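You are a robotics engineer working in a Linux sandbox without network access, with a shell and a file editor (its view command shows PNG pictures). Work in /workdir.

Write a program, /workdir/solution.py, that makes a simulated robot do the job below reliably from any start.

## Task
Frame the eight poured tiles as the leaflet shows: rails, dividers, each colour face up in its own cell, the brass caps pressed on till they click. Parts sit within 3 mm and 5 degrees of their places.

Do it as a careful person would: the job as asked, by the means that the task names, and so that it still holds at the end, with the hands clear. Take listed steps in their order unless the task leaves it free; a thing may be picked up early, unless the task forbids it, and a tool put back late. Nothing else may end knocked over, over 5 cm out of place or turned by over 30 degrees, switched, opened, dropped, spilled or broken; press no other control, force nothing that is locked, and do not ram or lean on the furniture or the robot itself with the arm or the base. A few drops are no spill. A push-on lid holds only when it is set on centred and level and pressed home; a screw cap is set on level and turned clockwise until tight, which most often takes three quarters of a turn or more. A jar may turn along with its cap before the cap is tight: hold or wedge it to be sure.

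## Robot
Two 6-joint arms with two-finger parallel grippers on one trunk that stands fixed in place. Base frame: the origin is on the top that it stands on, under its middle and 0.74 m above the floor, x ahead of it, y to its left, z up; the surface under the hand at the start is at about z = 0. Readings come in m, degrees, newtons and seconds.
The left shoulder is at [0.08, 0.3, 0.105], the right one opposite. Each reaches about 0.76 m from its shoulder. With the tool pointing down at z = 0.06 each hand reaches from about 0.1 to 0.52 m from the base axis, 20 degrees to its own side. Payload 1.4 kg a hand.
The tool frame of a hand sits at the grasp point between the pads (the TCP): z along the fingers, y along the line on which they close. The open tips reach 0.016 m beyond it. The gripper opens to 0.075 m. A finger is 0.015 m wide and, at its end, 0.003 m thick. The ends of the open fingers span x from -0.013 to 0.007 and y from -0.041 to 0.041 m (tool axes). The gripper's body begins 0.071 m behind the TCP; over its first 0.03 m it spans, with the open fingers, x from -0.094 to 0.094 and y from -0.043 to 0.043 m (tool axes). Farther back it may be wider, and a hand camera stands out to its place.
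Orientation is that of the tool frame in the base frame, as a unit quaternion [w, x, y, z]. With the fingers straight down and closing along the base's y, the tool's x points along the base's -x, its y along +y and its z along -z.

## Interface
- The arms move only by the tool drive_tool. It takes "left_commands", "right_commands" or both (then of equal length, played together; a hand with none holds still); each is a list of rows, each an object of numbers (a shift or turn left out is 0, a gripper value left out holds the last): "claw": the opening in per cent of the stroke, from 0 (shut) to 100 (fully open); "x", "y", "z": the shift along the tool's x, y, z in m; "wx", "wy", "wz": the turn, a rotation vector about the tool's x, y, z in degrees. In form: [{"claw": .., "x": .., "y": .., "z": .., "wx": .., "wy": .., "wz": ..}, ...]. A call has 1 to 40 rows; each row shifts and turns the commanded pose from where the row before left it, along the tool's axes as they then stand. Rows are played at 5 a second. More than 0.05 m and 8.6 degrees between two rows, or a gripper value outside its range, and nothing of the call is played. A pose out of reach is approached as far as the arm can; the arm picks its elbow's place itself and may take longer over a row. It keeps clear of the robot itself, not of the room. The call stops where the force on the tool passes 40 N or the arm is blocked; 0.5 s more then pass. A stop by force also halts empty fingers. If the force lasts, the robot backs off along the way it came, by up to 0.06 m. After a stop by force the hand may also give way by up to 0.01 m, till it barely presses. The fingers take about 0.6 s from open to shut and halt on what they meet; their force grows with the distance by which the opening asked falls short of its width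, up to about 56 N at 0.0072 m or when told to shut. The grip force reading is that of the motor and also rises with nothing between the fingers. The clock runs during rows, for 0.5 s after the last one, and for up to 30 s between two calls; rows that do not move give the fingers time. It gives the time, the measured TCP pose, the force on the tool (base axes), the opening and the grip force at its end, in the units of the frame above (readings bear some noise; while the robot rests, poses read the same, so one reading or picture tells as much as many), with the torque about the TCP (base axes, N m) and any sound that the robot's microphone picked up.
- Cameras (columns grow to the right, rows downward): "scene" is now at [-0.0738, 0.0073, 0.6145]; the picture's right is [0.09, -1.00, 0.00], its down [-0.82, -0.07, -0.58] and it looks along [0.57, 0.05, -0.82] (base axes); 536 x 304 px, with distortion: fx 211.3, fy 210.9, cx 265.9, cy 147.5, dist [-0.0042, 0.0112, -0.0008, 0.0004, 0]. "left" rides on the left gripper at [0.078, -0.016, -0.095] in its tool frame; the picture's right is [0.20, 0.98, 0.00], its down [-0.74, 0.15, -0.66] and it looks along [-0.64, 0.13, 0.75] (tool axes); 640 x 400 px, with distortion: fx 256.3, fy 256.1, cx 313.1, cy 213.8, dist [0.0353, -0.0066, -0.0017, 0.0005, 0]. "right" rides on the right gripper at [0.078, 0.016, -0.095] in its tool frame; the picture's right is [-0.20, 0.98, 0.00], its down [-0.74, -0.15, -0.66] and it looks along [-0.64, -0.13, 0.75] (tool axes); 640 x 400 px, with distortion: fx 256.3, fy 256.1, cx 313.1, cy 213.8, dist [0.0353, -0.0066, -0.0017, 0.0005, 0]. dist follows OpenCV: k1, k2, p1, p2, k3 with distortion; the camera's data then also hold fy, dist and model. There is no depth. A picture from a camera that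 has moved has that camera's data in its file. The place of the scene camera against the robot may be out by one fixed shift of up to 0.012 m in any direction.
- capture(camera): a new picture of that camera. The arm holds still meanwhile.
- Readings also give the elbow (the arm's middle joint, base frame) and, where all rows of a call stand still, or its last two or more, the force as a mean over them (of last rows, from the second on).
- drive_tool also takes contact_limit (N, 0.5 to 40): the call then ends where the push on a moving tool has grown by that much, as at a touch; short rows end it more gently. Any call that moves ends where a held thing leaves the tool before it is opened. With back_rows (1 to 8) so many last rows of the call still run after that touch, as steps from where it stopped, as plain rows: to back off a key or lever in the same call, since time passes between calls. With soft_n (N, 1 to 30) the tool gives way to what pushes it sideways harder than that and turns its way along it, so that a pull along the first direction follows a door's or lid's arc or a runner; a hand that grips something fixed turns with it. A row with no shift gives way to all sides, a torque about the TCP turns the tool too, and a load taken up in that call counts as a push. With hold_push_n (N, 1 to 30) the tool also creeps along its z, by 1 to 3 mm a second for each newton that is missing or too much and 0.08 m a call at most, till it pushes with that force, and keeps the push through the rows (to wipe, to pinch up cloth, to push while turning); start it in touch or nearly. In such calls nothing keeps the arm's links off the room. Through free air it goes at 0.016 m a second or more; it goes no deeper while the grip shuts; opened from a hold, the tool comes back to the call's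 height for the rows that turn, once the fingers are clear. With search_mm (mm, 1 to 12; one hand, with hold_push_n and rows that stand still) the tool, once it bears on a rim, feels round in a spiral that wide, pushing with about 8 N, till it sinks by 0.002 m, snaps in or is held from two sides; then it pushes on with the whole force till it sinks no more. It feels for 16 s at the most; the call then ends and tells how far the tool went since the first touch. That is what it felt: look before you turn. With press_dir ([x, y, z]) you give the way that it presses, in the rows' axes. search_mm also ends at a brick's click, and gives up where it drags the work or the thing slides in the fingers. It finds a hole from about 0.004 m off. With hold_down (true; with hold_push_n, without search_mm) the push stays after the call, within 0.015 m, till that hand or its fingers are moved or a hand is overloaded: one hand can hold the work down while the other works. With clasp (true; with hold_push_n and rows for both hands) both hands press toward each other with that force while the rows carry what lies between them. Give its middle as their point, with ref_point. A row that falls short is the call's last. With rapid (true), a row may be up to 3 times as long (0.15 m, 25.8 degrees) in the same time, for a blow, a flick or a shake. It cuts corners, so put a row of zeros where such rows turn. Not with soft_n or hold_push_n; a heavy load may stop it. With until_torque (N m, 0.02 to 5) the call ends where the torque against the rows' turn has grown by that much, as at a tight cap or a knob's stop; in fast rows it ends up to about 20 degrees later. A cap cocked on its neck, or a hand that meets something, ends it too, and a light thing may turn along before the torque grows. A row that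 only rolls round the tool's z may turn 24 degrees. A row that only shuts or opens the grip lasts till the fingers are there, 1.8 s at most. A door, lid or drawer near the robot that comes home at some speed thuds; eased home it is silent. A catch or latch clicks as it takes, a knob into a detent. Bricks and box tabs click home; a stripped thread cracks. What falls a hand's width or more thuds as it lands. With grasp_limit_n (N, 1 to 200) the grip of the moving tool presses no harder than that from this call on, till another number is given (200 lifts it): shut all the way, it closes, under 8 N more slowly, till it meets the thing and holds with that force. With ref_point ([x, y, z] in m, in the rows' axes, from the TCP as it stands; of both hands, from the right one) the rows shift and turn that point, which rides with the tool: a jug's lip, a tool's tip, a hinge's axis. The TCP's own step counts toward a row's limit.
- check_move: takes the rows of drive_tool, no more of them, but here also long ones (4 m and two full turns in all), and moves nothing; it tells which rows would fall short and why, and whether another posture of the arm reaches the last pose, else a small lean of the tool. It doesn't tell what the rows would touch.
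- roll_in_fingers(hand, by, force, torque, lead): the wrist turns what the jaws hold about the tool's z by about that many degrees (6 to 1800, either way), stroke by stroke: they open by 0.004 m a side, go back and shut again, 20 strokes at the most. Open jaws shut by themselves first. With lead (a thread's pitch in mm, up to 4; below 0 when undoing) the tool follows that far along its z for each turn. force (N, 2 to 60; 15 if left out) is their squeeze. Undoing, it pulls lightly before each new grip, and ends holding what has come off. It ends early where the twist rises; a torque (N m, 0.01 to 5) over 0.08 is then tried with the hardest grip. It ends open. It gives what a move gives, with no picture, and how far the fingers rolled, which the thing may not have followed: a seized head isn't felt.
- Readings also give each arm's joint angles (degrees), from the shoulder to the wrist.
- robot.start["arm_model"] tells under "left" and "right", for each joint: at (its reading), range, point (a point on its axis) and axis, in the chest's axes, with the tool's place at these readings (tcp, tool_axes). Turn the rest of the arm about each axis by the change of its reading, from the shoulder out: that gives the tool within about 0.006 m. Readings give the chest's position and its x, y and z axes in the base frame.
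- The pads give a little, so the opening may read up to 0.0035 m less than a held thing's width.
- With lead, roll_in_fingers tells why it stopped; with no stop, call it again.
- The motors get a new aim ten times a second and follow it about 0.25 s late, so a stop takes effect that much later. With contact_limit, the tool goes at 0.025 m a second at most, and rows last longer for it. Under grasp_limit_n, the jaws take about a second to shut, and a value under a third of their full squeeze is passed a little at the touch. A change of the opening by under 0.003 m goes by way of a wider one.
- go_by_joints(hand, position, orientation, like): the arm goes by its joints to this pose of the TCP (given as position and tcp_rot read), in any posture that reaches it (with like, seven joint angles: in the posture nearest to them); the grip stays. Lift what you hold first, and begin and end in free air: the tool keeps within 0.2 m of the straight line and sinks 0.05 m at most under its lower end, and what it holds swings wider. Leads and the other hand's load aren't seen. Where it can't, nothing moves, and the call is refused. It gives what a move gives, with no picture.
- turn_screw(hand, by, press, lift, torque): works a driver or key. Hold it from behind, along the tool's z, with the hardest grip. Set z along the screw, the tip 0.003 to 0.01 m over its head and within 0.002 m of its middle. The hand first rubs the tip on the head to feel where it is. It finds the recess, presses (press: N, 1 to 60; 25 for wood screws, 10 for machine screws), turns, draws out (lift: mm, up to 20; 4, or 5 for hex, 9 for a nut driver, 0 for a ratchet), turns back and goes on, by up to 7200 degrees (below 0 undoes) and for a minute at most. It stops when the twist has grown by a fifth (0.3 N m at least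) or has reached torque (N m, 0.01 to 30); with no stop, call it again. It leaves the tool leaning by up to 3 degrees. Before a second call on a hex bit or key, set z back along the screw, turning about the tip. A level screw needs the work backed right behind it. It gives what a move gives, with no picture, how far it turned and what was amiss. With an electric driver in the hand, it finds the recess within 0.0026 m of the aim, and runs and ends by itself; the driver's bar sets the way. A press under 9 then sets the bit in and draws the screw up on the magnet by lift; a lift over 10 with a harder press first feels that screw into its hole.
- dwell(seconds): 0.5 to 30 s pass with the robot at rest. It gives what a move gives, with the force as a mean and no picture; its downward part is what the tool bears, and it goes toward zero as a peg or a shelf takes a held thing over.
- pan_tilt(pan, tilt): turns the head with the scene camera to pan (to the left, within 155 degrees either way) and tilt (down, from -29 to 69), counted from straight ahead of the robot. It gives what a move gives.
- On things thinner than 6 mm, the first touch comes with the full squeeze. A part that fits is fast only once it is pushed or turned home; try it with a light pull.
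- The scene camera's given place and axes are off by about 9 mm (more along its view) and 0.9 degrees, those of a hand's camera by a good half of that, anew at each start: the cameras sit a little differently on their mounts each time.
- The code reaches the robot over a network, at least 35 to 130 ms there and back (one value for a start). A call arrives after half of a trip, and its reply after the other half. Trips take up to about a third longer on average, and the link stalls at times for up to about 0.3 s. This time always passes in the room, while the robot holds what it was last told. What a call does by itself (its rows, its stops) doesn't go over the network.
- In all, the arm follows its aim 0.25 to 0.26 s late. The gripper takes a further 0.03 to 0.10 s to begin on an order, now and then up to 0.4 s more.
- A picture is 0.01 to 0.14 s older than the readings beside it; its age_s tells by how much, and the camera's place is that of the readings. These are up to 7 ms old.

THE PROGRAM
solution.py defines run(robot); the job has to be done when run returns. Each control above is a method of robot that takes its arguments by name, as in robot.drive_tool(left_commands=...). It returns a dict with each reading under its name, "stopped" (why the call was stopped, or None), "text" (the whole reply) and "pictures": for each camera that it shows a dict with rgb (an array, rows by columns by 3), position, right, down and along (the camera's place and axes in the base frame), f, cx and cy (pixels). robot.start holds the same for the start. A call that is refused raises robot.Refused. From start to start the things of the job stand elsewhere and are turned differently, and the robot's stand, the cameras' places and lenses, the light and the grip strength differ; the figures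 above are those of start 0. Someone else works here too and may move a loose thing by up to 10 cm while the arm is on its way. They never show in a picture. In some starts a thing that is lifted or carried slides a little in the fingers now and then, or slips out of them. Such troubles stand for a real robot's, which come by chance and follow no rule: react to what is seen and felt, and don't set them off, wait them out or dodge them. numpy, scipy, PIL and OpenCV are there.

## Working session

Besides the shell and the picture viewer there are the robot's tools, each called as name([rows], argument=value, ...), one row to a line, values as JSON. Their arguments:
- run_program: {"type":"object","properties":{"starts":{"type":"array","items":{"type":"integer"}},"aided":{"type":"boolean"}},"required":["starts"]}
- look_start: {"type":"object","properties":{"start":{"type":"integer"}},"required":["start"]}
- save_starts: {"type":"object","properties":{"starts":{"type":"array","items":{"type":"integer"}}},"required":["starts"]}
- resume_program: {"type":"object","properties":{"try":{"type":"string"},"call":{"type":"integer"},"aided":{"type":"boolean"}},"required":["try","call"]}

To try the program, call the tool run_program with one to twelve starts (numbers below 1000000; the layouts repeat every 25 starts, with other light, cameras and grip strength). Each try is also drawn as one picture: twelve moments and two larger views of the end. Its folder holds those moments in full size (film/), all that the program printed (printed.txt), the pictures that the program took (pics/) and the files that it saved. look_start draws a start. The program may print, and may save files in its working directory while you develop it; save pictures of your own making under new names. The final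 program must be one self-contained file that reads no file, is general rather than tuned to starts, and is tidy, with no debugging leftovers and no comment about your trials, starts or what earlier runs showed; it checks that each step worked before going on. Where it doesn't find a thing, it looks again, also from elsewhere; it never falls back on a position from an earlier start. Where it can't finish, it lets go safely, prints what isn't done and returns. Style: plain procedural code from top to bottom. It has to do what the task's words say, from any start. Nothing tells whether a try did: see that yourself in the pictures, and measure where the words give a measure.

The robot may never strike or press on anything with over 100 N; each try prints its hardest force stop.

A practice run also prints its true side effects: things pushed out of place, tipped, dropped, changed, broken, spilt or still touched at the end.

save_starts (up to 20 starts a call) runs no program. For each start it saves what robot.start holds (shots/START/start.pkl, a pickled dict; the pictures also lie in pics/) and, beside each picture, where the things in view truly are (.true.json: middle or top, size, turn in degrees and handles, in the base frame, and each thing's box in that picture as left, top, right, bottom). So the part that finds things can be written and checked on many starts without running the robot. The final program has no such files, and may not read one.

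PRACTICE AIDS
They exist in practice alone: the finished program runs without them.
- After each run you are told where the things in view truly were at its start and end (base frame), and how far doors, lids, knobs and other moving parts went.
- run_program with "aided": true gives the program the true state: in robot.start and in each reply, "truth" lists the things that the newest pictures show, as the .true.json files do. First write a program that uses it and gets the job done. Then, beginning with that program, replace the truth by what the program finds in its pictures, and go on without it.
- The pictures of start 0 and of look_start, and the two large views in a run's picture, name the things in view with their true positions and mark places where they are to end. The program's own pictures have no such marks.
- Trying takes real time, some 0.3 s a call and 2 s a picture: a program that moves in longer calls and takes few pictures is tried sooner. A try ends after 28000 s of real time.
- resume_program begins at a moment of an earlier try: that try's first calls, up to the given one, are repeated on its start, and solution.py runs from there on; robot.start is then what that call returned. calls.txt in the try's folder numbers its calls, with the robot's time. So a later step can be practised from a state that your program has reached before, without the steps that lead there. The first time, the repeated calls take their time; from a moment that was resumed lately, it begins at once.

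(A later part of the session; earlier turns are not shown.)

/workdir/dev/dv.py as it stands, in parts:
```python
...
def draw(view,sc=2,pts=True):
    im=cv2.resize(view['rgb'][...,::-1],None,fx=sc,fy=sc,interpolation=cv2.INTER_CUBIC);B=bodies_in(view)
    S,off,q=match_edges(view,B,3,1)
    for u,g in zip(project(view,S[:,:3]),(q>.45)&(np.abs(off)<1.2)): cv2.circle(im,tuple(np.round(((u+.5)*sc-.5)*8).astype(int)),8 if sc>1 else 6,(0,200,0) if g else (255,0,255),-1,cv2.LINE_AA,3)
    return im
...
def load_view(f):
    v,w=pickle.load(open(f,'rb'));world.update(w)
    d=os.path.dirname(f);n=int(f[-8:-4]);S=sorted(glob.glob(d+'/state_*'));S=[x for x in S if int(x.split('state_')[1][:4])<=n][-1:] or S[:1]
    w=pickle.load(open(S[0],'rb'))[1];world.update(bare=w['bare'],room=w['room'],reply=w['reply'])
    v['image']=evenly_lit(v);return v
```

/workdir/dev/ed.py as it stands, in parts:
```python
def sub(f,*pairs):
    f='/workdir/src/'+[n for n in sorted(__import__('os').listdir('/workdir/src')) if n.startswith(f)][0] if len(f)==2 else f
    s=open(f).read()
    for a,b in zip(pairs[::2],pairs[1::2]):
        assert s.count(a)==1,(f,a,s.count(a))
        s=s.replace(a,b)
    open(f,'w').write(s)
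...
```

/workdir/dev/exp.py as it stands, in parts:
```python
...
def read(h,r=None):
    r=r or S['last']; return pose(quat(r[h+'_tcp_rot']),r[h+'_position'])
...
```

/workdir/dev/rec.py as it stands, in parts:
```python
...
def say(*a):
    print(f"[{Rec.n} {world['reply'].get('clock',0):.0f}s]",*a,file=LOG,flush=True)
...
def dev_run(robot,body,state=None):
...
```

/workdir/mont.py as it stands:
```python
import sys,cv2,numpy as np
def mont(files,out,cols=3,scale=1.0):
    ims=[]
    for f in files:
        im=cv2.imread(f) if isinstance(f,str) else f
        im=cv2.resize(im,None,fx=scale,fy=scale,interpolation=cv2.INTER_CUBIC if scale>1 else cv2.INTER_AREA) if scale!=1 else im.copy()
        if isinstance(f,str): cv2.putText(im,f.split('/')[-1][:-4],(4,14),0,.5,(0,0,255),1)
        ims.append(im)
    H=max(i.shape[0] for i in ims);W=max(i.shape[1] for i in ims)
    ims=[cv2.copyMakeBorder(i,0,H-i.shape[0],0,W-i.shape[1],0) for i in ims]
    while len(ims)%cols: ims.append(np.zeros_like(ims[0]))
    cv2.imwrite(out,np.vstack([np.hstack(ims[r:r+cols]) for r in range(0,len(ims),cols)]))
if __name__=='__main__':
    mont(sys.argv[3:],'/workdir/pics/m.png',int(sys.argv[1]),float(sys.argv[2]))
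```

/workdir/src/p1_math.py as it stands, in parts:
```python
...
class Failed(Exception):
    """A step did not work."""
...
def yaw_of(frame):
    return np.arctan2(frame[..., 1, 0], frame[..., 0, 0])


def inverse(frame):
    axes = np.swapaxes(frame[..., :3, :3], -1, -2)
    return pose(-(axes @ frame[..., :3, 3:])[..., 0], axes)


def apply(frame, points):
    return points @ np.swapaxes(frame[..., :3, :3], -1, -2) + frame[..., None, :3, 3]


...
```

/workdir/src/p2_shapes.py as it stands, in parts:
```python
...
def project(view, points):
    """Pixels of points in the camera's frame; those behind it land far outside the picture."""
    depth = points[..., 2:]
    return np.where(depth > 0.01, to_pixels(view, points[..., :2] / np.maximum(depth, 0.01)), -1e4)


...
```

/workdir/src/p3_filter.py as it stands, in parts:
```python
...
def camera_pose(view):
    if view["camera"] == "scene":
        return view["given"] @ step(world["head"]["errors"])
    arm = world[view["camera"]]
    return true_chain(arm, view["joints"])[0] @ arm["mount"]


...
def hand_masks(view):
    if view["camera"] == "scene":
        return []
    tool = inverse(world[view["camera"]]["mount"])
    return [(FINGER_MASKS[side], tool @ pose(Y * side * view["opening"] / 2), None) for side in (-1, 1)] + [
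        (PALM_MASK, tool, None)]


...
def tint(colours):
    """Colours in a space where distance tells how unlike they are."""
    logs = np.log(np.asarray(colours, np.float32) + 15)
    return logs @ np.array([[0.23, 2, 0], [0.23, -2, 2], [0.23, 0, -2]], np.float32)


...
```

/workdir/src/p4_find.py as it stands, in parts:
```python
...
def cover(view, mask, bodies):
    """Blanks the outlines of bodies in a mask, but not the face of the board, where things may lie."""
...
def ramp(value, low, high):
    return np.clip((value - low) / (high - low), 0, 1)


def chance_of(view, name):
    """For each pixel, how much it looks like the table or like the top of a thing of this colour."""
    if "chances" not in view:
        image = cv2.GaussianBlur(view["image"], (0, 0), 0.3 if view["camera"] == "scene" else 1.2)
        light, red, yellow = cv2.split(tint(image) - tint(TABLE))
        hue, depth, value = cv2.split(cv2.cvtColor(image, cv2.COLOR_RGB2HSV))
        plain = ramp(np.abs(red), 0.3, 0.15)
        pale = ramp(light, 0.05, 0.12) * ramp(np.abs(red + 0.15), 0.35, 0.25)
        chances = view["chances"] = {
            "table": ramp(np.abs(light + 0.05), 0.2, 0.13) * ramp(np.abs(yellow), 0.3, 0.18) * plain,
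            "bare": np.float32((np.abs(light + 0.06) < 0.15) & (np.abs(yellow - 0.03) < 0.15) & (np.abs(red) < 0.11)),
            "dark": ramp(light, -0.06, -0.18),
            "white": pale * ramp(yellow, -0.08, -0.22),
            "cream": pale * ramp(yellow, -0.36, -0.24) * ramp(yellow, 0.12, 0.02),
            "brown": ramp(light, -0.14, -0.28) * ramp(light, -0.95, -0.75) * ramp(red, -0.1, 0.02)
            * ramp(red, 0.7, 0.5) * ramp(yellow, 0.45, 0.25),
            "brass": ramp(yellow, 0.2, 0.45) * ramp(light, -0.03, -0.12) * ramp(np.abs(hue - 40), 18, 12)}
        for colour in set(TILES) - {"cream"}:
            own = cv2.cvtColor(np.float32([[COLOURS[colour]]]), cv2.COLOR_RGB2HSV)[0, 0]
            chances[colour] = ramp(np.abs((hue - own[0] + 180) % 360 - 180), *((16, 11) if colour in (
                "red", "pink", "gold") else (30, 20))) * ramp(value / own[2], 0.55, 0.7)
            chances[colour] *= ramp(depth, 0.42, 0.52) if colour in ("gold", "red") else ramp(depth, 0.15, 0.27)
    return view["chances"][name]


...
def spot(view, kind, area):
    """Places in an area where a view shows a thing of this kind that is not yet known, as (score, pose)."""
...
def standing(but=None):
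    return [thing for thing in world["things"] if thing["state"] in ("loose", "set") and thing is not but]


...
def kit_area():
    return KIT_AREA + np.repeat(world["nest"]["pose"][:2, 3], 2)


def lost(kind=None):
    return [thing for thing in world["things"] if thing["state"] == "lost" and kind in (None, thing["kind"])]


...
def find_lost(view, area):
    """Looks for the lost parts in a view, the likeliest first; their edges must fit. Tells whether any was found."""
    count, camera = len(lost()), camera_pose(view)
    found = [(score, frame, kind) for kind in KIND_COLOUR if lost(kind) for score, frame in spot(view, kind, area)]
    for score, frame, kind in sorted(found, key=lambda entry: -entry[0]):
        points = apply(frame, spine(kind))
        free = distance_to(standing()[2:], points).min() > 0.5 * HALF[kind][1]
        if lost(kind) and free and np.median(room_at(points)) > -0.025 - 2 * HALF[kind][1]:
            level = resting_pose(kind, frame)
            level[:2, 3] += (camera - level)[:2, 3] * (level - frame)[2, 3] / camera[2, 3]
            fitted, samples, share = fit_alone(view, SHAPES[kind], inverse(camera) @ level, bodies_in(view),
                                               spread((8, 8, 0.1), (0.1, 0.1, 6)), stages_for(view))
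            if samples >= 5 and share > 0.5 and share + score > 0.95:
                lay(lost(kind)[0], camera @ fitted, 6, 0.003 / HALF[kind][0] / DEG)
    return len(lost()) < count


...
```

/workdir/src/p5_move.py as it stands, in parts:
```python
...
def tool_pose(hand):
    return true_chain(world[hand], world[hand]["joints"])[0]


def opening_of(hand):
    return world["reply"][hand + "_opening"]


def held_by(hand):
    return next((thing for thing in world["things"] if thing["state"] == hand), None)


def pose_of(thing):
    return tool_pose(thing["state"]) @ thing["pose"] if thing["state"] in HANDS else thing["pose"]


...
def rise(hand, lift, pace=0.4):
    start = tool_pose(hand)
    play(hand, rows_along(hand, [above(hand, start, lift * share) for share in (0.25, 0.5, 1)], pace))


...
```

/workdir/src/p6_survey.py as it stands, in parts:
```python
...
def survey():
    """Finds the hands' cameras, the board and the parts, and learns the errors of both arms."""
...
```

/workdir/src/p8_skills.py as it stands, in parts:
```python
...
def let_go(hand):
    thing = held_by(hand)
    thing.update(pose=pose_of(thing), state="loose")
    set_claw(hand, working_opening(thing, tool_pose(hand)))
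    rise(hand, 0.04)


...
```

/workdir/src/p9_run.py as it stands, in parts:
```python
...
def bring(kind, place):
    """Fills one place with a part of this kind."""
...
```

```bash
cd /workdir; cat src/p8_skills.py src/p9_run.py dev/dv.py dev/rec.py dev/ed.py
```

```text
# ---------------------------------------------------------------- picking and setting down

def corners_of(kind):
    return HALF[kind] * [(x, y, -1) for x in (-1, 1) for y in (-1, 1)]


def is_seen(thing):
    return thing["samples"] >= 8 and thing["agreement"] > 0.4


def working_opening(thing, frame):
    """How far the fingers may open around a thing with the tool at this pose."""
    narrow = 2 * (HALF[thing["kind"]][1] + FINGER_GAP)
    balls = hand_balls(narrow)
    near = (distance_to(obstacles(thing)[2:], apply(frame, balls[:, :3])) - balls[:, 3]).min()
    return narrow + 2 * np.clip((near - FINGER_GAP) / 2, 0, 3 * MM)


def approach(thing, place):
    """Goes over a thing with a plan that still fits after a close look, and gives that plan."""
    hands = HANDS
    for _ in range(4):
        plan, before = choose_plan(thing, place, hands), thing["pose"]
        if np.isinf(plan["cost"]):
            plan = choose_plan(thing, place)
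        if np.isinf(plan["cost"]):
            any(glance(hand, before[:3, 3] * (1, 1, 0), 0.12) for hand in world["random"].permutation(HANDS))
            continue
        hands = (plan["hand"],)
        set_claw(plan["hand"], 2 * HALF[thing["kind"]][1] + 0.022)
        travel(plan["hand"], above(plan["hand"], before @ plan["grasp"], 0.05))
        loosen(thing["slot"], spread((1, 1, 0), (0, 0, 1)))
        take_stock(look(plan["hand"]))
        if thing["state"] == "lost" or not is_seen(thing):
            thing["state"] = "lost"
            raise Failed(f"the {thing['kind']} is not where it was")
        if np.abs(gap(before, thing["pose"]) / spread(4, 4)).max() < 1:
            return plan
    raise Failed(f"there is no way to take the {thing['kind']}")


def pick(thing, plan):
    hand, width = plan["hand"], 2 * HALF[thing["kind"]][1]
    tips = apply(plan["grasp"], FINGER_BALLS[:2, :3])[:, 2].min()
    lift = HALF[thing["kind"]][2] - tips + 5 * MM
    set_claw(hand, working_opening(thing, thing["pose"] @ plan["grasp"]))
    play(hand, rows_along(hand, [above(hand, thing["pose"] @ plan["grasp"], lift)], 0.5))
    look(hand)
    if not is_seen(thing):
        raise Failed(f"the {thing['kind']} is not between the fingers")
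    goal = thing["pose"] @ plan["grasp"]
    settle(hand, true_chain(world[hand], above(hand, goal, lift - MM))[0], 1.2 * MM)
    if not glide(hand, goal, contact_limit=8):
        settle(hand, goal, 1.0 * MM, contact_limit=6)
    if tool_pose(hand)[2, 3] > goal[2, 3] + 3 * MM:
        raise Failed(f"the fingers did not get down around the {thing['kind']}")
    frame = inverse(tool_pose(hand)) @ thing["pose"]
    set_claw(hand, 0)
    if not -3.5 * MM < opening_of(hand) - width < 2.5 * MM:
        raise Failed(f"the fingers missed the {thing['kind']}")
    thing.update(state=hand, pose=pinched(thing["kind"], frame))
    forget(thing["slot"], spread(1.0, 1.5))
    rise(hand, 0.035)
    check_load(hand)


def pinched(kind, frame):
    """A thing's pose in the tool's frame once the fingers have squared it up between them."""
    across = max((frame @ twins(kind))[:, :3, 1], key=lambda axis: axis[1])
    return pose(frame[:3, 3] * (1, 0, 1), turn(np.cross(across, Y)) @ frame[:3, :3])


def check_load(hand):
    """Looks how the held thing sits in the fingers, since it may have slid."""
    thing = held_by(hand)
    if opening_of(hand) < 2 * HALF[thing["kind"]][1] - 4 * MM:
        raise Failed(f"the {thing['kind']} slipped out")
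    loosen(thing["slot"], spread(0.7, 0.7))
    look(hand)
    if not is_seen(thing):
        raise Failed(f"the {thing['kind']} is not seen in the fingers")


def let_go(hand):
    thing = held_by(hand)
    thing.update(pose=pose_of(thing), state="loose")
    set_claw(hand, working_opening(thing, tool_pose(hand)))
    rise(hand, 0.04)


def put_down(thing, plan):
    """Lays the held thing on a free spot."""
    hand, spot_pose = plan["hand"], plan["spot"]
    travel(hand, above(hand, spot_pose @ plan["grasp"], 0.04))
    check_load(hand)
    glide(hand, shifted(spot_pose @ plan["grasp"], -Z * MM), contact_limit=5)
    let_go(hand)
    lay(thing, flat_pose(*thing["pose"][:2, 3], spot_pose[2, 3], yaw_of(thing["pose"])), 2, 2)


def target_of(thing, place):
    """Where a thing belongs. The parts that it has to fit between count as they really sit."""
    goal = world["board"]["pose"] @ place
    shifts, weights = np.zeros(3), np.full(3, 1e-6)
    for other in standing(thing)[2:]:
        touching = distance_to([other], apply(goal, np.vstack([spine(thing["kind"]), corners_of(thing["kind"])]))).min()
        if other["state"] == "set" and other["kind"] not in TILES + ("cap",) and touching < 2.5 * MM:
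            own = inverse(world["board"]["pose"] @ other["place"])
            error = apply(other["pose"] @ own, goal[None, :3, 3])[0] - goal[:3, 3]
            binds = np.abs(other["pose"][:3, 1]) + 3 * (thing["kind"] == "short divider" and other["kind"] == "long divider")
            shifts, weights = shifts + error * binds, weights + binds
    if thing["kind"] in TILES + ("short divider",):
        return shifted(goal, shifts / weights * (1, 1, 0))
    return goal


def height_over(thing, frame):
    """How far the corners of a thing are over those of a pose."""
    return (apply(pose_of(thing), corners_of(thing["kind"])) - apply(frame, corners_of(thing["kind"])))[:, 2]


def line_up(thing, place, lift):
    """Brings the held thing exactly over its place, picture by picture."""
    hand = thing["state"]
    for _ in range(5):
        goal = shifted(target_of(thing, place), Z * lift)
        miss = apply(pose_of(thing), corners_of(thing["kind"])) - apply(goal, corners_of(thing["kind"]))
        if np.abs(miss / (0.7, 0.7, 1.5)).max() < MM:
            return
        glide(hand, goal @ inverse(thing["pose"]))
        check_load(hand)


def set_in(thing, plan):
    """Sets the held thing in its place."""
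    hand, place, entry = plan["hand"], plan["place"], ENTRY[thing["kind"]] * MM
    travel(hand, above(hand, target_of(thing, place) @ inverse(thing["pose"]), entry + 0.02))
    check_load(hand)
    for attempt in range(6):
        line_up(thing, place, entry + 3 * MM)
        goal = target_of(thing, place)
        glide(hand, shifted(goal, -Z * MM) @ inverse(thing["pose"]), contact_limit=8)
        jolt_board()
        check_load(hand)
        if height_over(thing, goal).mean() > 2.5 * MM and thing["kind"] != "cap":
            down = (-tool_pose(hand)[2, :3]).tolist()
            play(hand, [{}] * 5, hold_push_n=8, search_mm=3, press_dir=down)
            jolt_board()
            check_load(hand)
        if thing["kind"] == "cap":
            for force in (8, 8, 8):
                glide(hand, shifted(tool_pose(hand), -Z * 0.008), contact_limit=force)
                check_load(hand)
        if height_over(thing, goal).mean() < 2.5 * MM:
            break
    else:
        raise Failed(f"the {thing['kind']} does not go in")
    let_go(hand)
    if not sits_well(hand, thing, place):
        raise Failed(f"the {thing['kind']} does not sit right")


def sits_well(hand, thing, place):
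    """Looks whether a thing lies in its place, and notes it as set if so."""
    tie(thing, place, world["board"], spread((1.5, 1.5, 2), (2, 1.5, 1)))
    thing["place"] = place
    view = look(hand)
    miss = apply(thing["pose"], corners_of(thing["kind"])) - apply(world["board"]["pose"] @ place, corners_of(thing["kind"]))
    if not is_seen(thing) or np.abs(miss).max() > 2.5 * MM:
        thing["state"] = "loose"
        return False
    tie(thing, place, world["board"], spread((0.6, 0.6, 0.1), (0.1, 0.05, 0.4)))
    study(view)
    return True


# ---------------------------------------------------------------- the job

def bring(kind, place):
    """Fills one place with a part of this kind."""
    loose = [thing for thing in standing() if thing["kind"] == kind and thing["state"] == "loose"]
    if not loose:
        search(kind, lost(kind)[0]["pose"][:3, 3])
        return bring(kind, place)
    thing = min(loose, key=lambda thing: make_plan(thing, place)["cost"])
    for _ in range(4):
        plan = approach(thing, place)
        pick(thing, plan)
        if "place" in plan:
            return set_in(thing, plan)
        put_down(thing, plan)
    raise Failed(f"the {kind} did not get near its place")
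import pickle,sys,time,glob,os
for f in sorted(glob.glob('/workdir/src/p*.py')): exec(compile(open(f).read(),f,'exec'))
sys.path.insert(0,'/workdir')
from mont import mont
np.set_printoptions(precision=2,suppress=True,linewidth=220)
class Fake:
    def __init__(s,start): s.start=start
def kind_of(n): return {'corner cap':'cap','long frame rail':'long rail','short frame rail':'short rail'}.get(n,n.split()[0] if 'poured tile' in n else n)
def draw(view,sc=2,pts=True):
    im=cv2.resize(view['rgb'][...,::-1],None,fx=sc,fy=sc,interpolation=cv2.INTER_CUBIC);B=bodies_in(view)
    S,off,q=match_edges(view,B,3,1)
    for u,g in zip(project(view,S[:,:3]),(q>.45)&(np.abs(off)<1.2)): cv2.circle(im,tuple(np.round(((u+.5)*sc-.5)*8).astype(int)),8 if sc>1 else 6,(0,200,0) if g else (255,0,255),-1,cv2.LINE_AA,3)
    return im
def ortho(view,z=.008,res=.002,img=None,x=(-.02,.74),y=(.85,-.65)):
    xs,ys=np.meshgrid(np.arange(x[1],x[0],-res),np.arange(y[0],y[1],-res),indexing='ij')
    P=np.stack([xs,ys,xs*0+z],-1);return sample(view['image'] if img is None else img,project(view,apply(inverse(camera_pose(view)),P)))
def use_truth(truths,sh=.5,an=.5):
    for t in {tuple(t['centre']):t for L in truths for t in L}.values():
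        th=[a for a in world['things'] if a['kind']==kind_of(t['name']) and a['state']=='lost']
        if th: lay(th[0],flat_pose(*t['centre'],t['yaw']*DEG),sh,an);th[0]['t']=t
def labels(v):
    chance_of(v,'table');C=dict(COLOURS,table=(200,200,200),other=(0,0,0),white=(255,255,255),grey=(0,255,255),cream=(255,255,0),brass=(255,0,255))
    return (sum(c[...,None]*np.array(C[k]) for k,c in v['chances'].items() if k in C)*(.5+.5*v['clear'][...,None])).astype(np.uint8)[...,::-1]
def desc(p):
    if not np.isfinite(p['cost']): return 'NONE'
    g=p['grasp'];z=g[:3,2];x=g[:3,0];y=g[:3,1]
    return f"{p['hand'][0]}{'R' if 'spot' in p else ''} c{p['cost']:.1f} p{np.degrees(np.arcsin(-x[2])):.0f}"+(f" r{np.degrees(np.arcsin(y[2])):.0f}" if abs(y[2])>.01 else '')
def mapimg():
    im=np.dstack([(np.clip(world['room']*2000+128,0,255)).astype(np.uint8)]*3);im[world['room']<0,2]=200
    for a in standing(): cv2.polylines(im,[footprint(a,MAP_CORNER,0)],True,(255,0,0))
    y=int((world['nest']['pose'][1,3]+1.2)/CELL);return im[50:500,y-320:y+320][::-1,::-1].copy()
def why(t,hand,rough=False,lift=.012):
    k=t['kind'];tools,costs=grasps(k,rough);F=(t['pose']@twins(k)@tools[:,None]).reshape(-1,4,4)
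    j,room=solve(world[hand],np.stack([F,shifted(F,Z*lift)]));c=clearances(hand,j[0],hand_balls(2*(HALF[k][1]+FINGER_GAP)),obstacles(t))
    room=room.min(0)/DEG;ok=room>1.5
    print(k,hand,t['pose'][:2,3]*1000,'ik ok',ok.sum(),'best room',room.max().round(1),*([f'near {c[1][ok].max()*1000:.1f} around {c[2][ok].max()*1000:.1f}'] if ok.any() else []))
import json
def load_pic(f):
    j=json.load(open(f[:-4]+'.json'));j['rgb']=cv2.imread(f)[...,::-1].copy();return j
def freefit(view,bodies,n=1,firm=spread(8,3),stages=((10,2),(6,1),(4,1),(3,1),(3,1)),w=2):
    # the first n bodies move together (step in the camera's frame)
    off=np.zeros(6);Fm=np.diag(firm**-2.);c=pose(bodies[0][1][:3,3])
    for reach,scale in stages:
        M=c@step(off)@inverse(c);B=[(s,M@f,u) for s,f,u in bodies[:n]]+[(s,f,None) for s,f,u in bodies[n:]]
        S,m,q=match_edges(view,B,reach,scale);sl=edge_slopes(view,S,c);ch=np.zeros(6)
        for width in np.geomspace(reach,w,6):
            W=sl.T*edge_weights(q,m-sl@ch,width,scale);ch=np.linalg.solve(W@sl+Fm,W@m-Fm@off)
        off=off+ch
    return c@step(off)@inverse(c),S,m-sl@ch,q,B

def load_view(f):
    v,w=pickle.load(open(f,'rb'));world.update(w)
    d=os.path.dirname(f);n=int(f[-8:-4]);S=sorted(glob.glob(d+'/state_*'));S=[x for x in S if int(x.split('state_')[1][:4])<=n][-1:] or S[:1]
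    w=pickle.load(open(S[0],'rb'))[1];world.update(bare=w['bare'],room=w['room'],reply=w['reply'])
    v['image']=evenly_lit(v);return v
# development wrapper: logs calls, draws overlays, saves the state for resuming
import pickle,copy,traceback,functools
LOG=open('log.txt','w')
def say(*a):
    print(f"[{Rec.n} {world['reply'].get('clock',0):.0f}s]",*a,file=LOG,flush=True)
class Rec:
    n=0;truth=[]
    def __init__(s,robot): s.r=robot;s.start=robot.start;s.Refused=robot.Refused
    def __getattr__(s,name):
        def f(**k):
            Rec.n+=1;r=getattr(s.r,name)(**k)
            if name=='capture': Rec.truth=r.get('truth') or []
            if name=='drive_tool':
                h='left' if 'left_commands' in k else 'right';R=k[h+'_commands'];o={a:b for a,b in k.items() if 'commands' not in a and a!='press_dir'}
                extra={a:b for a,b in r.items() if not a.startswith(('left_','right_','chest','head','text','truth','pictures','clock','stopped in')) and b and 'allow' not in a}
                if 'changed by as much' in extra.get('stopped',''): extra['stopped']='TOUCH'
                if o or extra or VERBOSE: say('drive',h[0],len(R),f"{np.linalg.norm([sum(x.get(c,0) for x in R) for c in 'xyz'])*1000:.1f}",*o.values(),'F',r[h+'_contact_force'],'op',r[h+'_opening'],extra or '')
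            return r
        return f
VERBOSE=False
def save_state(tag):
    pickle.dump((Rec.n,{k:v for k,v in world.items() if k!='robot'}),open(f'state_{Rec.n:04d}_{tag}.pkl','wb'))
def errs(th):
    T=[t for t in Rec.truth if kind_of(t['name'])==th['kind']]
    if not T or th['state']=='lost': return ''
    P=pose_of(th);t=min(T,key=lambda t:np.linalg.norm(P[:3,3]-t['centre']));s=symmetry(th['kind'])/DEG
    return f"true z {t['centre'][2]*1000:.0f} t{t['tilt']}"
_study=study
def study(view):
    pickle.dump(({k:v for k,v in view.items() if k not in('image','chances')},{k:v for k,v in world.items() if k not in('robot','bare','room','reply')}),open(f'view_{Rec.n:04d}.pkl','wb'))
    H=[t for t in world['things'] if t['state']==view['camera']];P0=H and H[0]['pose'];C0=camera_pose(view)
    ok=_study(view)
    bad=[f"{t['kind']}:{t['samples']}:{t['agreement']:.2f}" for t in world['things'] if t['state']!='lost' and t.get('samples',0)>15 and t['agreement']<.5]
    s=f"cam {np.linalg.norm(gap(C0,camera_pose(view))[:3])*1000:.1f}"
    if H:
        t=H[0];s+=f" held {t['samples']}:{t['agreement']:.2f} slid {np.round(gap(P0,t['pose'])/spread(1,1),1)[[0,2,4]]}"
        if CUR.get('place') is not None:
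            g=gap(target_of(t,CUR['place']),pose_of(t))/spread(1,1)
            if np.abs(g[:2]).max()<20: s+=f" off {np.round(g,1)} {errs(t)}"
    say('study',view['camera'][0],'' if ok else 'UNMATCHED',f"{view['agreement']:.2f}",s,bad or '')
    cv2.imwrite(f"v{Rec.n:04d}.jpg",draw(view,1 if view['camera']!='scene' else 2),[cv2.IMWRITE_JPEG_QUALITY,90])
    return ok
CUR={}
def hook(name,before=None,after=None):
    f=globals()[name]
    def g(*a,**k):
        if before: before(*a,**k)
        r=f(*a,**k)
        if after: after(r,*a,**k)
        return r
    globals()[name]=g
hook('bring',lambda kind,place:(CUR.clear(),say('=== BRING',kind,place[:2,3]*1000),save_state('bring')))
hook('choose_plan',after=lambda p,t,*a:say('plan',t['kind'],np.round(t['pose'][:2,3]*1000),desc(p),np.round(p['spot'][:3,3]*1000) if 'spot' in p else ''))
hook('set_in',lambda t,p:(CUR.update(place=p['place']),world.update(cur=(t,p)),save_state('set')))
hook('sits_well',after=lambda r,h,t,p:say('SITS',r,np.round(gap(world['board']['pose']@p,t['pose'])/spread(1,1),1),errs(t)))
hook('pinched',lambda k,f:say('pinch',np.round(f[:3,3]*1000,1),'op',[opening_of(h) for h in HANDS]))
def dev_run(robot,body,state=None):
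    t0=time.time();robot=Rec(robot)
    try:
        if state:
            Rec.n,w=pickle.load(open(state,'rb'));world.update(w,robot=robot)
        else: set_up(robot)
        body()
    except Exception:
        say(traceback.format_exc());print(traceback.format_exc()[-300:])
    save_state('end');say('real',time.time()-t0)
def sub(f,*pairs):
    f='/workdir/src/'+[n for n in sorted(__import__('os').listdir('/workdir/src')) if n.startswith(f)][0] if len(f)==2 else f
    s=open(f).read()
    for a,b in zip(pairs[::2],pairs[1::2]):
        assert s.count(a)==1,(f,a,s.count(a))
        s=s.replace(a,b)
    open(f,'w').write(s)
def redef(f,name,text):
    import re
    f='/workdir/src/'+[n for n in sorted(__import__('os').listdir('/workdir/src')) if n.startswith(f)][0]
    s=open(f).read();a=s.index('def '+name+'(');m=re.search(r'\n\n\n(?=\S)',s[a:]);b=a+m.start() if m else len(s.rstrip())
    open(f,'w').write(s[:a]+text.strip('\n')+s[b:] if text else s[:a]+s[b+3:])
```

```bash
cd /workdir; cat runs/011_start100/log.txt | cut -c1-200 | tail -30; ls runs/011_start100; ls runs; cat t3.py | head -30
```

```text
[10 18s] study s  0.97 cam 5.2 
[11 18s] study s  0.97 cam 1.3 
[11 18s] study s  0.98 cam 1.6 
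[13 34s] study l  0.96 cam 21.1 
[15 37s] study l  0.93 cam 9.8 
[17 40s] study l  0.97 cam 2.6 
[20 56s] study r  0.98 cam 12.2 
[22 58s] study r  0.98 cam 3.7 
[24 61s] study r  0.95 cam 2.1 
[24 61s] === BRING long rail [69.  0.]
[24 61s] plan long rail [181.  39.] r c0.3 p10 
[27 66s] study r  0.62 cam 2.3 ['long rail:258:0.03']
[27 66s] study r  0.82 cam 0.2 ['long rail:74:0.00']
[27 66s] Traceback (most recent call last):
  File "<string>", line 63, in dev_run
  File "solution.py", line 6, in body
    for kind,place in places: bring(kind,place)
                              ~~~~~^^^^^^^^^^^^
  File "<string>", line 48, in g
  File "/workdir/src/p9_run.py", line 13, in bring
    plan = approach(thing, place)
  File "/workdir/src/p8_skills.py", line 38, in approach
    raise Failed(f"the {thing['kind']} is not where it was")
<run_path>.Failed: the long rail is not where it was

[27 66s] real 71.01025438308716
calls.txt
film
film.png
log.txt
pics
printed.txt
solution.py
state_0024_bring.pkl
state_0027_end.pkl
v0010.jpg
v0011.jpg
v0013.jpg
v0015.jpg
v0017.jpg
v0020.jpg
v0022.jpg
v0024.jpg
v0027.jpg
view_0010.pkl
view_0011.pkl
view_0013.pkl
view_0015.pkl
view_0017.pkl
view_0020.pkl
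view_0022.pkl
view_0024.pkl
view_0027.pkl
003_start18
004_start0
005_start0
005_start25
005_start50
005_start75
006_start100
006_start102
006_start118
007_start100
007_start101
007_start102
007_start103
007_start107
007_start111
007_start112
007_start115
007_start116
007_start118
007_start119
007_start121
009_start119
010_start100
011_start100
exec(open('dev/dv.py').read())
v=load_view('runs/011_start100/view_0027.pkl')
for t in world['things']:
    if t['kind']=='long rail' and t['pose'][0,3]<.3: t['state']='lost'
find_lost(v,kit_area())
cor=np.array([-.05,-.2]);im=from_above(v,v['image'],cor,(180,250),.012).clip(0,255).astype(np.uint8)[::-1,::-1,::-1];ch=from_above(v,chance_of(v,'brown')*255,cor,(180,250),.012).astype(np.uint8)[::-1,::-1]
mont([draw(v,1),cv2.resize(np.hstack([im,np.dstack([ch]*3)]),None,fx=1.5,fy=1.5)],'pics/m.png',2,1)
print([(t['pose'][:2,3],yaw_of(t['pose'])/DEG) for t in standing() if t['kind']=='long rail'],camera_pose(v)[:3,3])
```

View /workdir/start0/pics/000_scene.png

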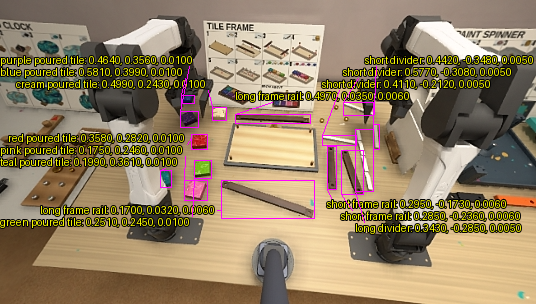

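```bash
cd /workdir; export OPENBLAS_NUM_THREADS=1; cat > t3.py <<'E'
exec(open('dev/dv.py').read())
v=load_view('runs/011_start100/view_0027.pkl')
for t in world['things']:
    if t['kind']=='long rail' and t['pose'][0,3]<.3: t['state']='lost'
im=cv2.GaussianBlur(v['image'],(0,0),1.2);T=tint(im)-tint(TABLE)
f=lambda a,lo,hi:cv2.applyColorMap((ramp(a,lo,hi)*255).astype(np.uint8),cv2.COLORMAP_JET)
mont([v['rgb'][...,::-1].copy(),f(T[...,0],-1.2,.2),f(T[...,1],-.5,.7),f(T[...,2],-.6,.6)],'pics/m.png',2,.8)
E
python3 t3.py
```

```text
(no output)
```

View /workdir/pics/m.png

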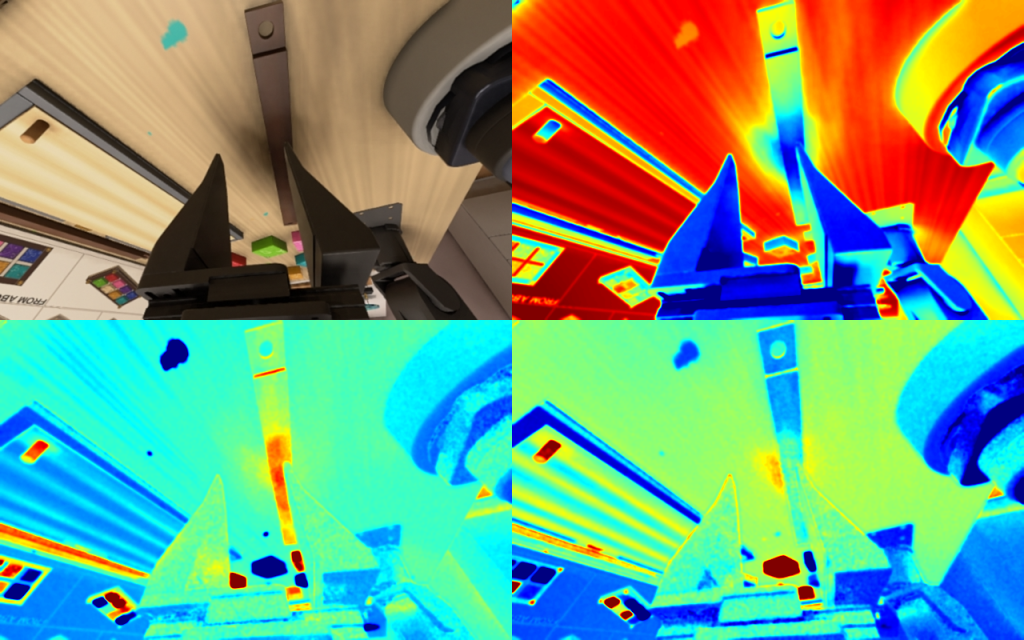

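```bash
cd /workdir; export OPENBLAS_NUM_THREADS=1; cat > /tmp/e.py <<'E'
exec(open('/workdir/dev/ed.py').read())
sub('p4','''            "brown": ramp(light, -0.14, -0.28) * ramp(light, -0.95, -0.75) * ramp(red, -0.1, 0.02)
            * ramp(red, 0.7, 0.5) * ramp(yellow, 0.45, 0.25),''','''            "brown": ramp(light, -0.14, -0.28) * ramp(red, -0.1, 0.02) * ramp(red, 0.7, 0.5) * (
                ramp(light, -0.95, -0.75) * ramp(yellow, 0.45, 0.25) if view["camera"] == "scene"
                else ramp(light, -1.4, -1.2) * ramp(red - yellow, 0.0, 0.2)),''',
'''        if lost(kind) and free and np.median''','''        ends = project(view, apply(inverse(camera) @ frame, np.outer((-1, 1), X) * (HALF[kind][0] + 3 * MM)))
        whole = ((ends > 0) & (ends < view["clear"].shape[::-1])).all()
        if lost(kind) and free and whole and np.median''')
E
python3 /tmp/e.py; cat > t3.py <<'E'
exec(open('dev/dv.py').read())
v=load_view('runs/011_start100/view_0027.pkl')
for t in world['things']:
    if t['kind']=='long rail' and t['pose'][0,3]<.3: t['state']='lost'
print([(round(s,2),f[:2,3]) for s,f in spot(v,'long rail',kit_area())])
find_lost(v,kit_area())
print([(t['pose'][:2,3],yaw_of(t['pose'])/DEG) for t in standing() if t['kind']=='long rail'],camera_pose(v)[:3,3])
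E
python3 t3.py
cat >> src/p9_run.py <<'E'


def recover():
    """Gets both hands free and clear after a step has failed."""
    for hand in HANDS:
        thing = held_by(hand)
        if thing and opening_of(hand) < 2 * HALF[thing["kind"]][1] - 4 * MM:
            thing.update(pose=pose_of(thing), state="lost")
        elif thing:
            let_go(hand)
            thing["state"] = "lost"
        if tool_pose(hand)[2, 3] < 0.06:
            rise(hand, 0.04)


def fill(kind, place):
    for _ in range(6):
        try:
            return bring(kind, place)
        except (Failed, world["robot"].Refused) as trouble:
            print(f"Trying again: {trouble}")
            recover()
    raise Failed(f"the {kind} is not in its place")
E
cat > solution.py <<'E'
exec(open('/workdir/dev/dv.py').read())
exec(open('/workdir/dev/rec.py').read())
def body():
    survey()
    for places in STEPS[:3]:
        for kind,place in places: fill(kind,place)
def run(robot):
    dev_run(robot,body)
E
cat >> dev/rec.py <<'E'
_print=print
def print(*a,**k):
    if 'file' in k: return _print(*a,**k)
    say('PRINT',*a);_print(*a)
E
```

```text
[(np.float64(0.41), array([-0.04,  0.22])), (np.float64(0.36), array([-0.04,  0.29])), (np.float64(0.36), array([-0.04,  0.31])), (np.float64(0.44), array([-0.03,  0.19])), (np.float64(0.6), array([0.16, 0.04]))]
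[(array([0.51, 0.04]), np.float64(89.90206271541267))] [ 0.12 -0.12  0.15]
```

run_program(starts=[100], aided=true)

```text
start 100: the program ran to its end; ended at 303 s after 220 calls; force stops 0; side effects: none; picture: runs/012_start100/film.png
truly, at the start (base frame, m): long frame rail middle [0.497, 0.035, 0.006], turned -89.0 degrees; short frame rail middle [0.295, -0.173, 0.006], turned -3.0 degrees; long frame rail middle [0.17, 0.032, 0.006], turned 75.0 degrees; short frame rail middle [0.285, -0.236, 0.006], turned 9.0 degrees; long divider middle [0.343, -0.285, 0.005], turned 0.0 degrees; short divider middle [0.411, -0.212, 0.005], turned -99.0 degrees; short divider middle [0.577, -0.308, 0.005], turned 64.0 degrees; short divider middle [0.442, -0.348, 0.005], turned -9.0 degrees; teal poured tile middle [0.199, 0.361, 0.01], turned 114.0 degrees; gold poured tile middle [0.272, 0.451, 0.01], turned 80.0 degrees; cream poured tile middle [0.499, 0.243, 0.01], turned 92.0 degrees; green poured tile middle [0.251, 0.245, 0.01], turned -167.0 degrees; blue poured tile middle [0.581, 0.399, 0.01], turned -179.0 degrees; purple poured tile middle [0.464, 0.356, 0.01], turned 129.0 degrees; pink poured tile middle [0.175, 0.246, 0.01], turned -6.0 degrees; red poured tile middle [0.358, 0.282, 0.01], turned -170.0 degrees
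truly, at the end (base frame, m): long frame rail middle [0.294, 0.024, 0.019], turned -90.0 degrees; short frame rail middle [0.295, -0.173, 0.006], turned -3.0 degrees; long frame rail middle [0.431, 0.024, 0.019], turned 90.0 degrees; short frame rail middle [0.285, -0.236, 0.006], turned 9.0 degrees; long divider middle [0.343, -0.285, 0.005], turned 0.0 degrees; short divider middle [0.411, -0.212, 0.005], turned -99.0 degrees; short divider middle [0.442, -0.348, 0.005], turned -9.0 degrees; teal poured tile middle [0.199, 0.361, 0.01], turned 114.0 degrees; gold poured tile middle [0.272, 0.451, 0.01], turned 80.0 degrees; cream poured tile middle [0.499, 0.243, 0.01], turned 92.0 degrees; green poured tile middle [0.251, 0.245, 0.01], turned -167.0 degrees; blue poured tile middle [0.581, 0.399, 0.01], turned -179.0 degrees; purple poured tile middle [0.464, 0.356, 0.01], turned 129.0 degrees; pink poured tile middle [0.175, 0.246, 0.01], turned -6.0 degrees; red poured tile middle [0.358, 0.282, 0.01], turned -170.0 degrees; corner cap middle [0.501, -0.157, 0.007], turned 119.0 degrees
Trying again: the long rail does not sit right
Trying again: the long rail does not sit right
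Trying again: the long rail does not sit right
Trying again: the long rail does not sit right
Trying again: the long rail does not sit right
Trying again: the long rail does not sit right
, in dev_run
  File "solution.py", line 6, in body
    for kind,place in places: fill(kind,place)
                              ~~~~^^^^^^^^^^^^
  File "/workdir/src/p9_run.py", line 41, in fill
    raise Failed(f"the {kind} is not in its place")
<run_path>.Failed: the long rail is not in its place
```

```bash
cd /workdir; sed -n 10,75p runs/012_start100/log.txt | cut -c1-210
```

```text
[24 69s] study r  0.94 cam 1.3 
[24 69s] === BRING long rail [69.  0.]
[24 69s] plan long rail [180.  38.] l c0.3 p10 
[28 86s] study l  0.95 cam 11.4 
[31 90s] study l  0.94 cam 0.4 
[35 93s] drive l 1 10.8 8 F [-2.2, 1.5, -0.4] op 0.0333 
[36 94s] drive l 1 1.4 6 F [-0.2, 1.1, 1.8] op 0.0333 
[37 96s] pinch [-68.6  -0.3  25.3] op [0.021, 0.0749]
[39 98s] study l  0.97 cam 0.7 held 164:0.83 slid [-1.   2.1 -0.2] 
[41 101s] study l  0.98 cam 4.2 held 162:0.86 slid [0.3 1.5 0.8] off [ 3.3 -5.4 42.6  0.5 -0.6  0.7] true z 64 t1 
[43 103s] study l  0.99 cam 1.8 held 161:0.84 slid [0.4 1.  0.7] off [-2.1  0.4 18.6  1.1  0.5  0.1] true z 41 t1 
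[45 104s] study l  0.99 cam 0.3 held 165:0.82 slid [0.2 1.4 0.6] off [ 0.1 -0.9 21.3  0.6 -0.4  0.2] true z 45 t1 
[47 106s] study l  0.98 cam 0.3 held 165:0.85 slid [0.3 1.2 0.6] off [ 0.2 -0.  21.5  0.3 -0.  -0. ] true z 46 t2 
[49 107s] study l  0.98 cam 0.1 held 165:0.81 slid [0.1 0.4 0.2] off [ 0.3  0.4 22.5  0.5 -0.   0. ] true z 47 t2 
[51 109s] study l  0.97 cam 0.1 held 164:0.81 slid [0.1 0.5 0.2] off [-0.8 -0.  23.7  0.1 -0.2  0.1] true z 49 t2 
[52 109s] drive l 2 24.8 8 F [4.0, -2.7, 2.5] op 0.021 
[53 111s] study l  0.93 cam 0.6 held 164:0.79 slid [ 0.2 -0.1  0.3] off [ 1.6 -0.1  0.8 -0.3 -0.5  0.5] true z 26 t3 
[56 114s] study l  0.94 cam 0.6 
[56 114s] study l  0.93 cam 0.1 
[56 114s] SITS True [-0.2  0.1 -0.  -0.  -0.  -0.2] true z 19 t0
[56 114s] === BRING long rail [-69.   0.]
[56 114s] plan long rail [508.  37.] l c0.3 p10 
[59 118s] study l  0.96 cam 0.7 
[62 121s] study l  0.87 cam 0.7 
[65 123s] drive l 1 11.9 8 F [-5.1, 3.8, 0.1] op 0.033 
[66 124s] drive l 1 2.0 6 F [-0.4, 0.8, -0.5] op 0.033 {'stopped': 'TOUCH'}
[67 127s] pinch [-68.9   0.8  24.2] op [0.0209, 0.0749]
[69 128s] study l  0.90 cam 1.2 held 161:0.87 slid [-0.8  1.9 -0.4] 
[71 131s] study l  0.85 cam 1.1 held 160:0.79 slid [-0.   1.8  0.4] off [-1.9  0.5 38.5  0.6  0.5  0. ] true z 59 t1 
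[73 132s] study l  0.87 cam 0.4 held 160:0.94 slid [0.4 1.4 0.9] off [ 0.4  0.2 22.5  1.   0.   0.3] true z 45 t0 
[75 134s] study l  0.88 cam 0.4 held 163:0.94 slid [0.3 1.3 0.7] off [ 2.2  0.8 19.8  1.  -0.1  0.2] true z 43 t0 
[77 136s] study l  0.87 cam 0.6 held 163:0.95 slid [0.2 1.  0.4] off [ 0.3  1.  21.3  0.4 -0.4  0.1] true z 46 t1 
[79 137s] study l  0.87 cam 0.3 held 162:0.95 slid [0.1 0.8 0.3] off [ 0.2 -1.  23.6 -0.2  0.2  0.1] true z 49 t2 
[81 138s] study l  0.86 cam 0.7 held 164:0.93 slid [0.2 0.4 0.3] off [ 0.7  0.3 21.7  0.4 -0.3  0.2] true z 48 t2 
[82 138s] drive l 2 23.1 8 F [0.3, 0.5, 5.0] op 0.0209 
[83 141s] study l  0.80 cam 0.8 held 138:0.75 slid [ 0.1  0.3 -0.6] off [ 0.3 -0.6  1.  -0.6  0.2 -0. ] true z 29 t4 
[86 144s] study l  0.77 cam 1.4 
[86 144s] SITS False [-1.2  3.7  3.9  2.7  0.3  0.4] true z 29 t4
[86 144s] PRINT Trying again: the long rail does not sit right
[86 144s] === BRING long rail [-69.   0.]
[86 144s] plan long rail [304.  34.] l c0.3 p10 
[89 147s] study l  0.85 cam 0.7 
[92 150s] study l  0.82 cam 0.7 
[94 152s] drive l 1 12.0 8 F [-0.4, -0.4, 0.9] op 0.0326 
[95 153s] drive l 1 1.3 6 F [1.3, -0.9, 0.7] op 0.0326 
[96 154s] drive l 1 1.7 6 F [-0.9, 0.5, -0.5] op 0.0326 
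[97 155s] drive l 1 1.3 6 F [1.2, -0.3, -0.4] op 0.0326 
[98 157s] pinch [-67.8  -0.4  25.9] op [0.0208, 0.0749]
[100 158s] study l  0.96 cam 0.2 held 182:0.58 slid [-1.7  0.3 -1.2] 
[102 159s] study l  0.90 cam 0.6 held 164:0.84 slid [-2.   1.5 -1.8] off [-0.3 -2.1 40.5 -1.4 -0.7 -0.5] true z 66 t5 
[104 161s] study l  0.90 cam 0.5 held 168:0.82 slid [-1.   0.3 -0.9] off [-0.8 -0.2 23.2 -1.2 -0.2 -0.1] true z 48 t4 
[106 162s] study l  0.95 cam 0.5 held 172:0.93 slid [-0.2 -0.4 -0.3] off [ 0.6 -0.3 23.7 -0.6 -0.1 -0.2] true z 48 t3 
[108 164s] study l  0.94 cam 0.2 held 180:0.93 slid [-0.  -0.5 -0.2] off [ 0.3 -0.4 23.5 -0.3 -0.   0.1] true z 48 t2 
[109 164s] drive l 2 24.2 8 F [0.7, 0.4, 0.1] op 0.0207 
[110 166s] study l  0.86 cam 0.5 held 193:0.68 slid [1.9 0.9 2. ] off [ 0.7  1.6 -1.3  2.3  0.5  0.7] true z 24 t2 
[113 169s] study l  0.82 cam 0.9 
[113 169s] SITS False [-1.8  2.3  4.2  1.7  0.9  0. ] true z 19 t0
[113 169s] PRINT Trying again: the long rail does not sit right
[113 169s] === BRING long rail [-69.   0.]
[113 169s] plan long rail [303.  32.] r c0.3 p10 
[117 186s] study r  0.95 cam 2.9 
[120 189s] study r  0.88 cam 0.6 
[122 190s] drive r 1 11.5 8 F [-0.4, -1.1, 1.2] op 0.0329 
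[123 192s] drive r 1 2.1 6 F [1.0, 0.9, 1.3] op 0.0329 
[124 192s] drive r 1 1.2 6 F [-0.5, 0.4, -0.4] op 0.0329 
[125 193s] drive r 1 1.0 6 F [-2.3, -2.8, -0.3] op 0.0329 
```

```bash
cd /workdir; export OPENBLAS_NUM_THREADS=1; cat > t3.py <<'E'
exec(open('dev/dv.py').read())
ims=[]
for n in (39,51):
    v=load_view(f'runs/012_start100/view_{n:04d}.pkl')
    ims.append(draw(v,3)[0:1000,600:1300])
mont(ims,'pics/m.png',2,1)
E
python3 t3.py
```

```text
(no output)
```

View /workdir/pics/m.png

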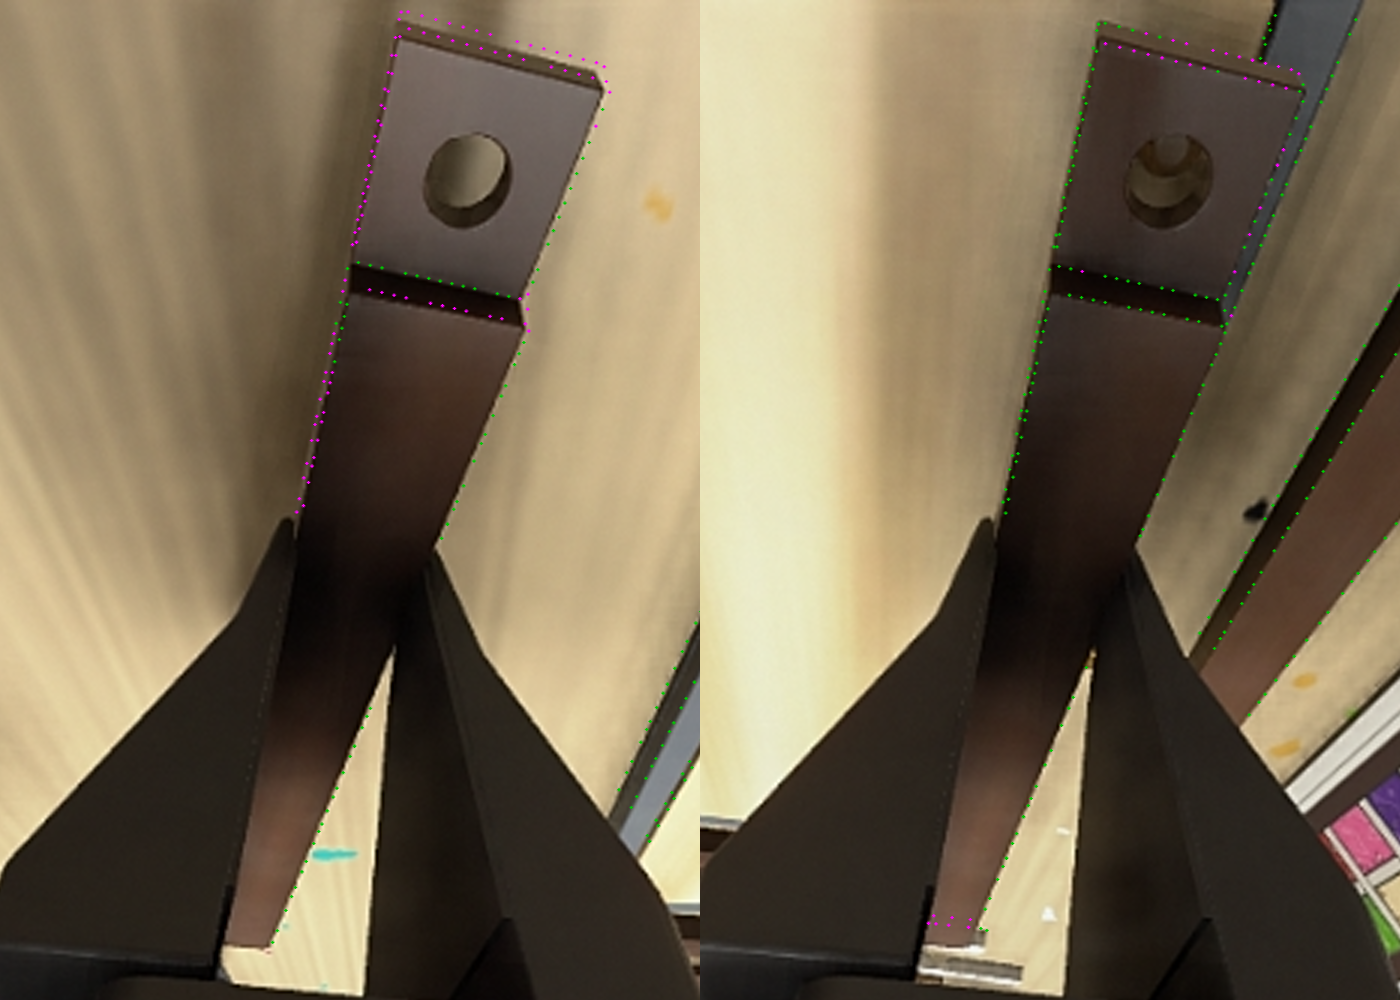

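```bash
cd /workdir; export OPENBLAS_NUM_THREADS=1; cat > t3.py <<'E'
exec(open('dev/dv.py').read())
ims=[]
for n in (39,31,120,28):
    v=load_view(f'runs/012_start100/view_{n:04d}.pkl')
    m=cover(v,np.ones((400,640),np.uint8),hand_masks(v))
    im=cv2.resize((255*(v['rgb'][...,::-1]/255.)**.6).astype(np.uint8),None,fx=2,fy=2)
    cs,_=cv2.findContours(cv2.resize(m,None,fx=2,fy=2),cv2.RETR_LIST,cv2.CHAIN_APPROX_NONE);cv2.drawContours(im,cs,-1,(0,255,0),1)
    ims.append(im[300:,330:930])
mont(ims,'pics/m.png',2,1)
E
python3 t3.py
```

```text
(no output)
```

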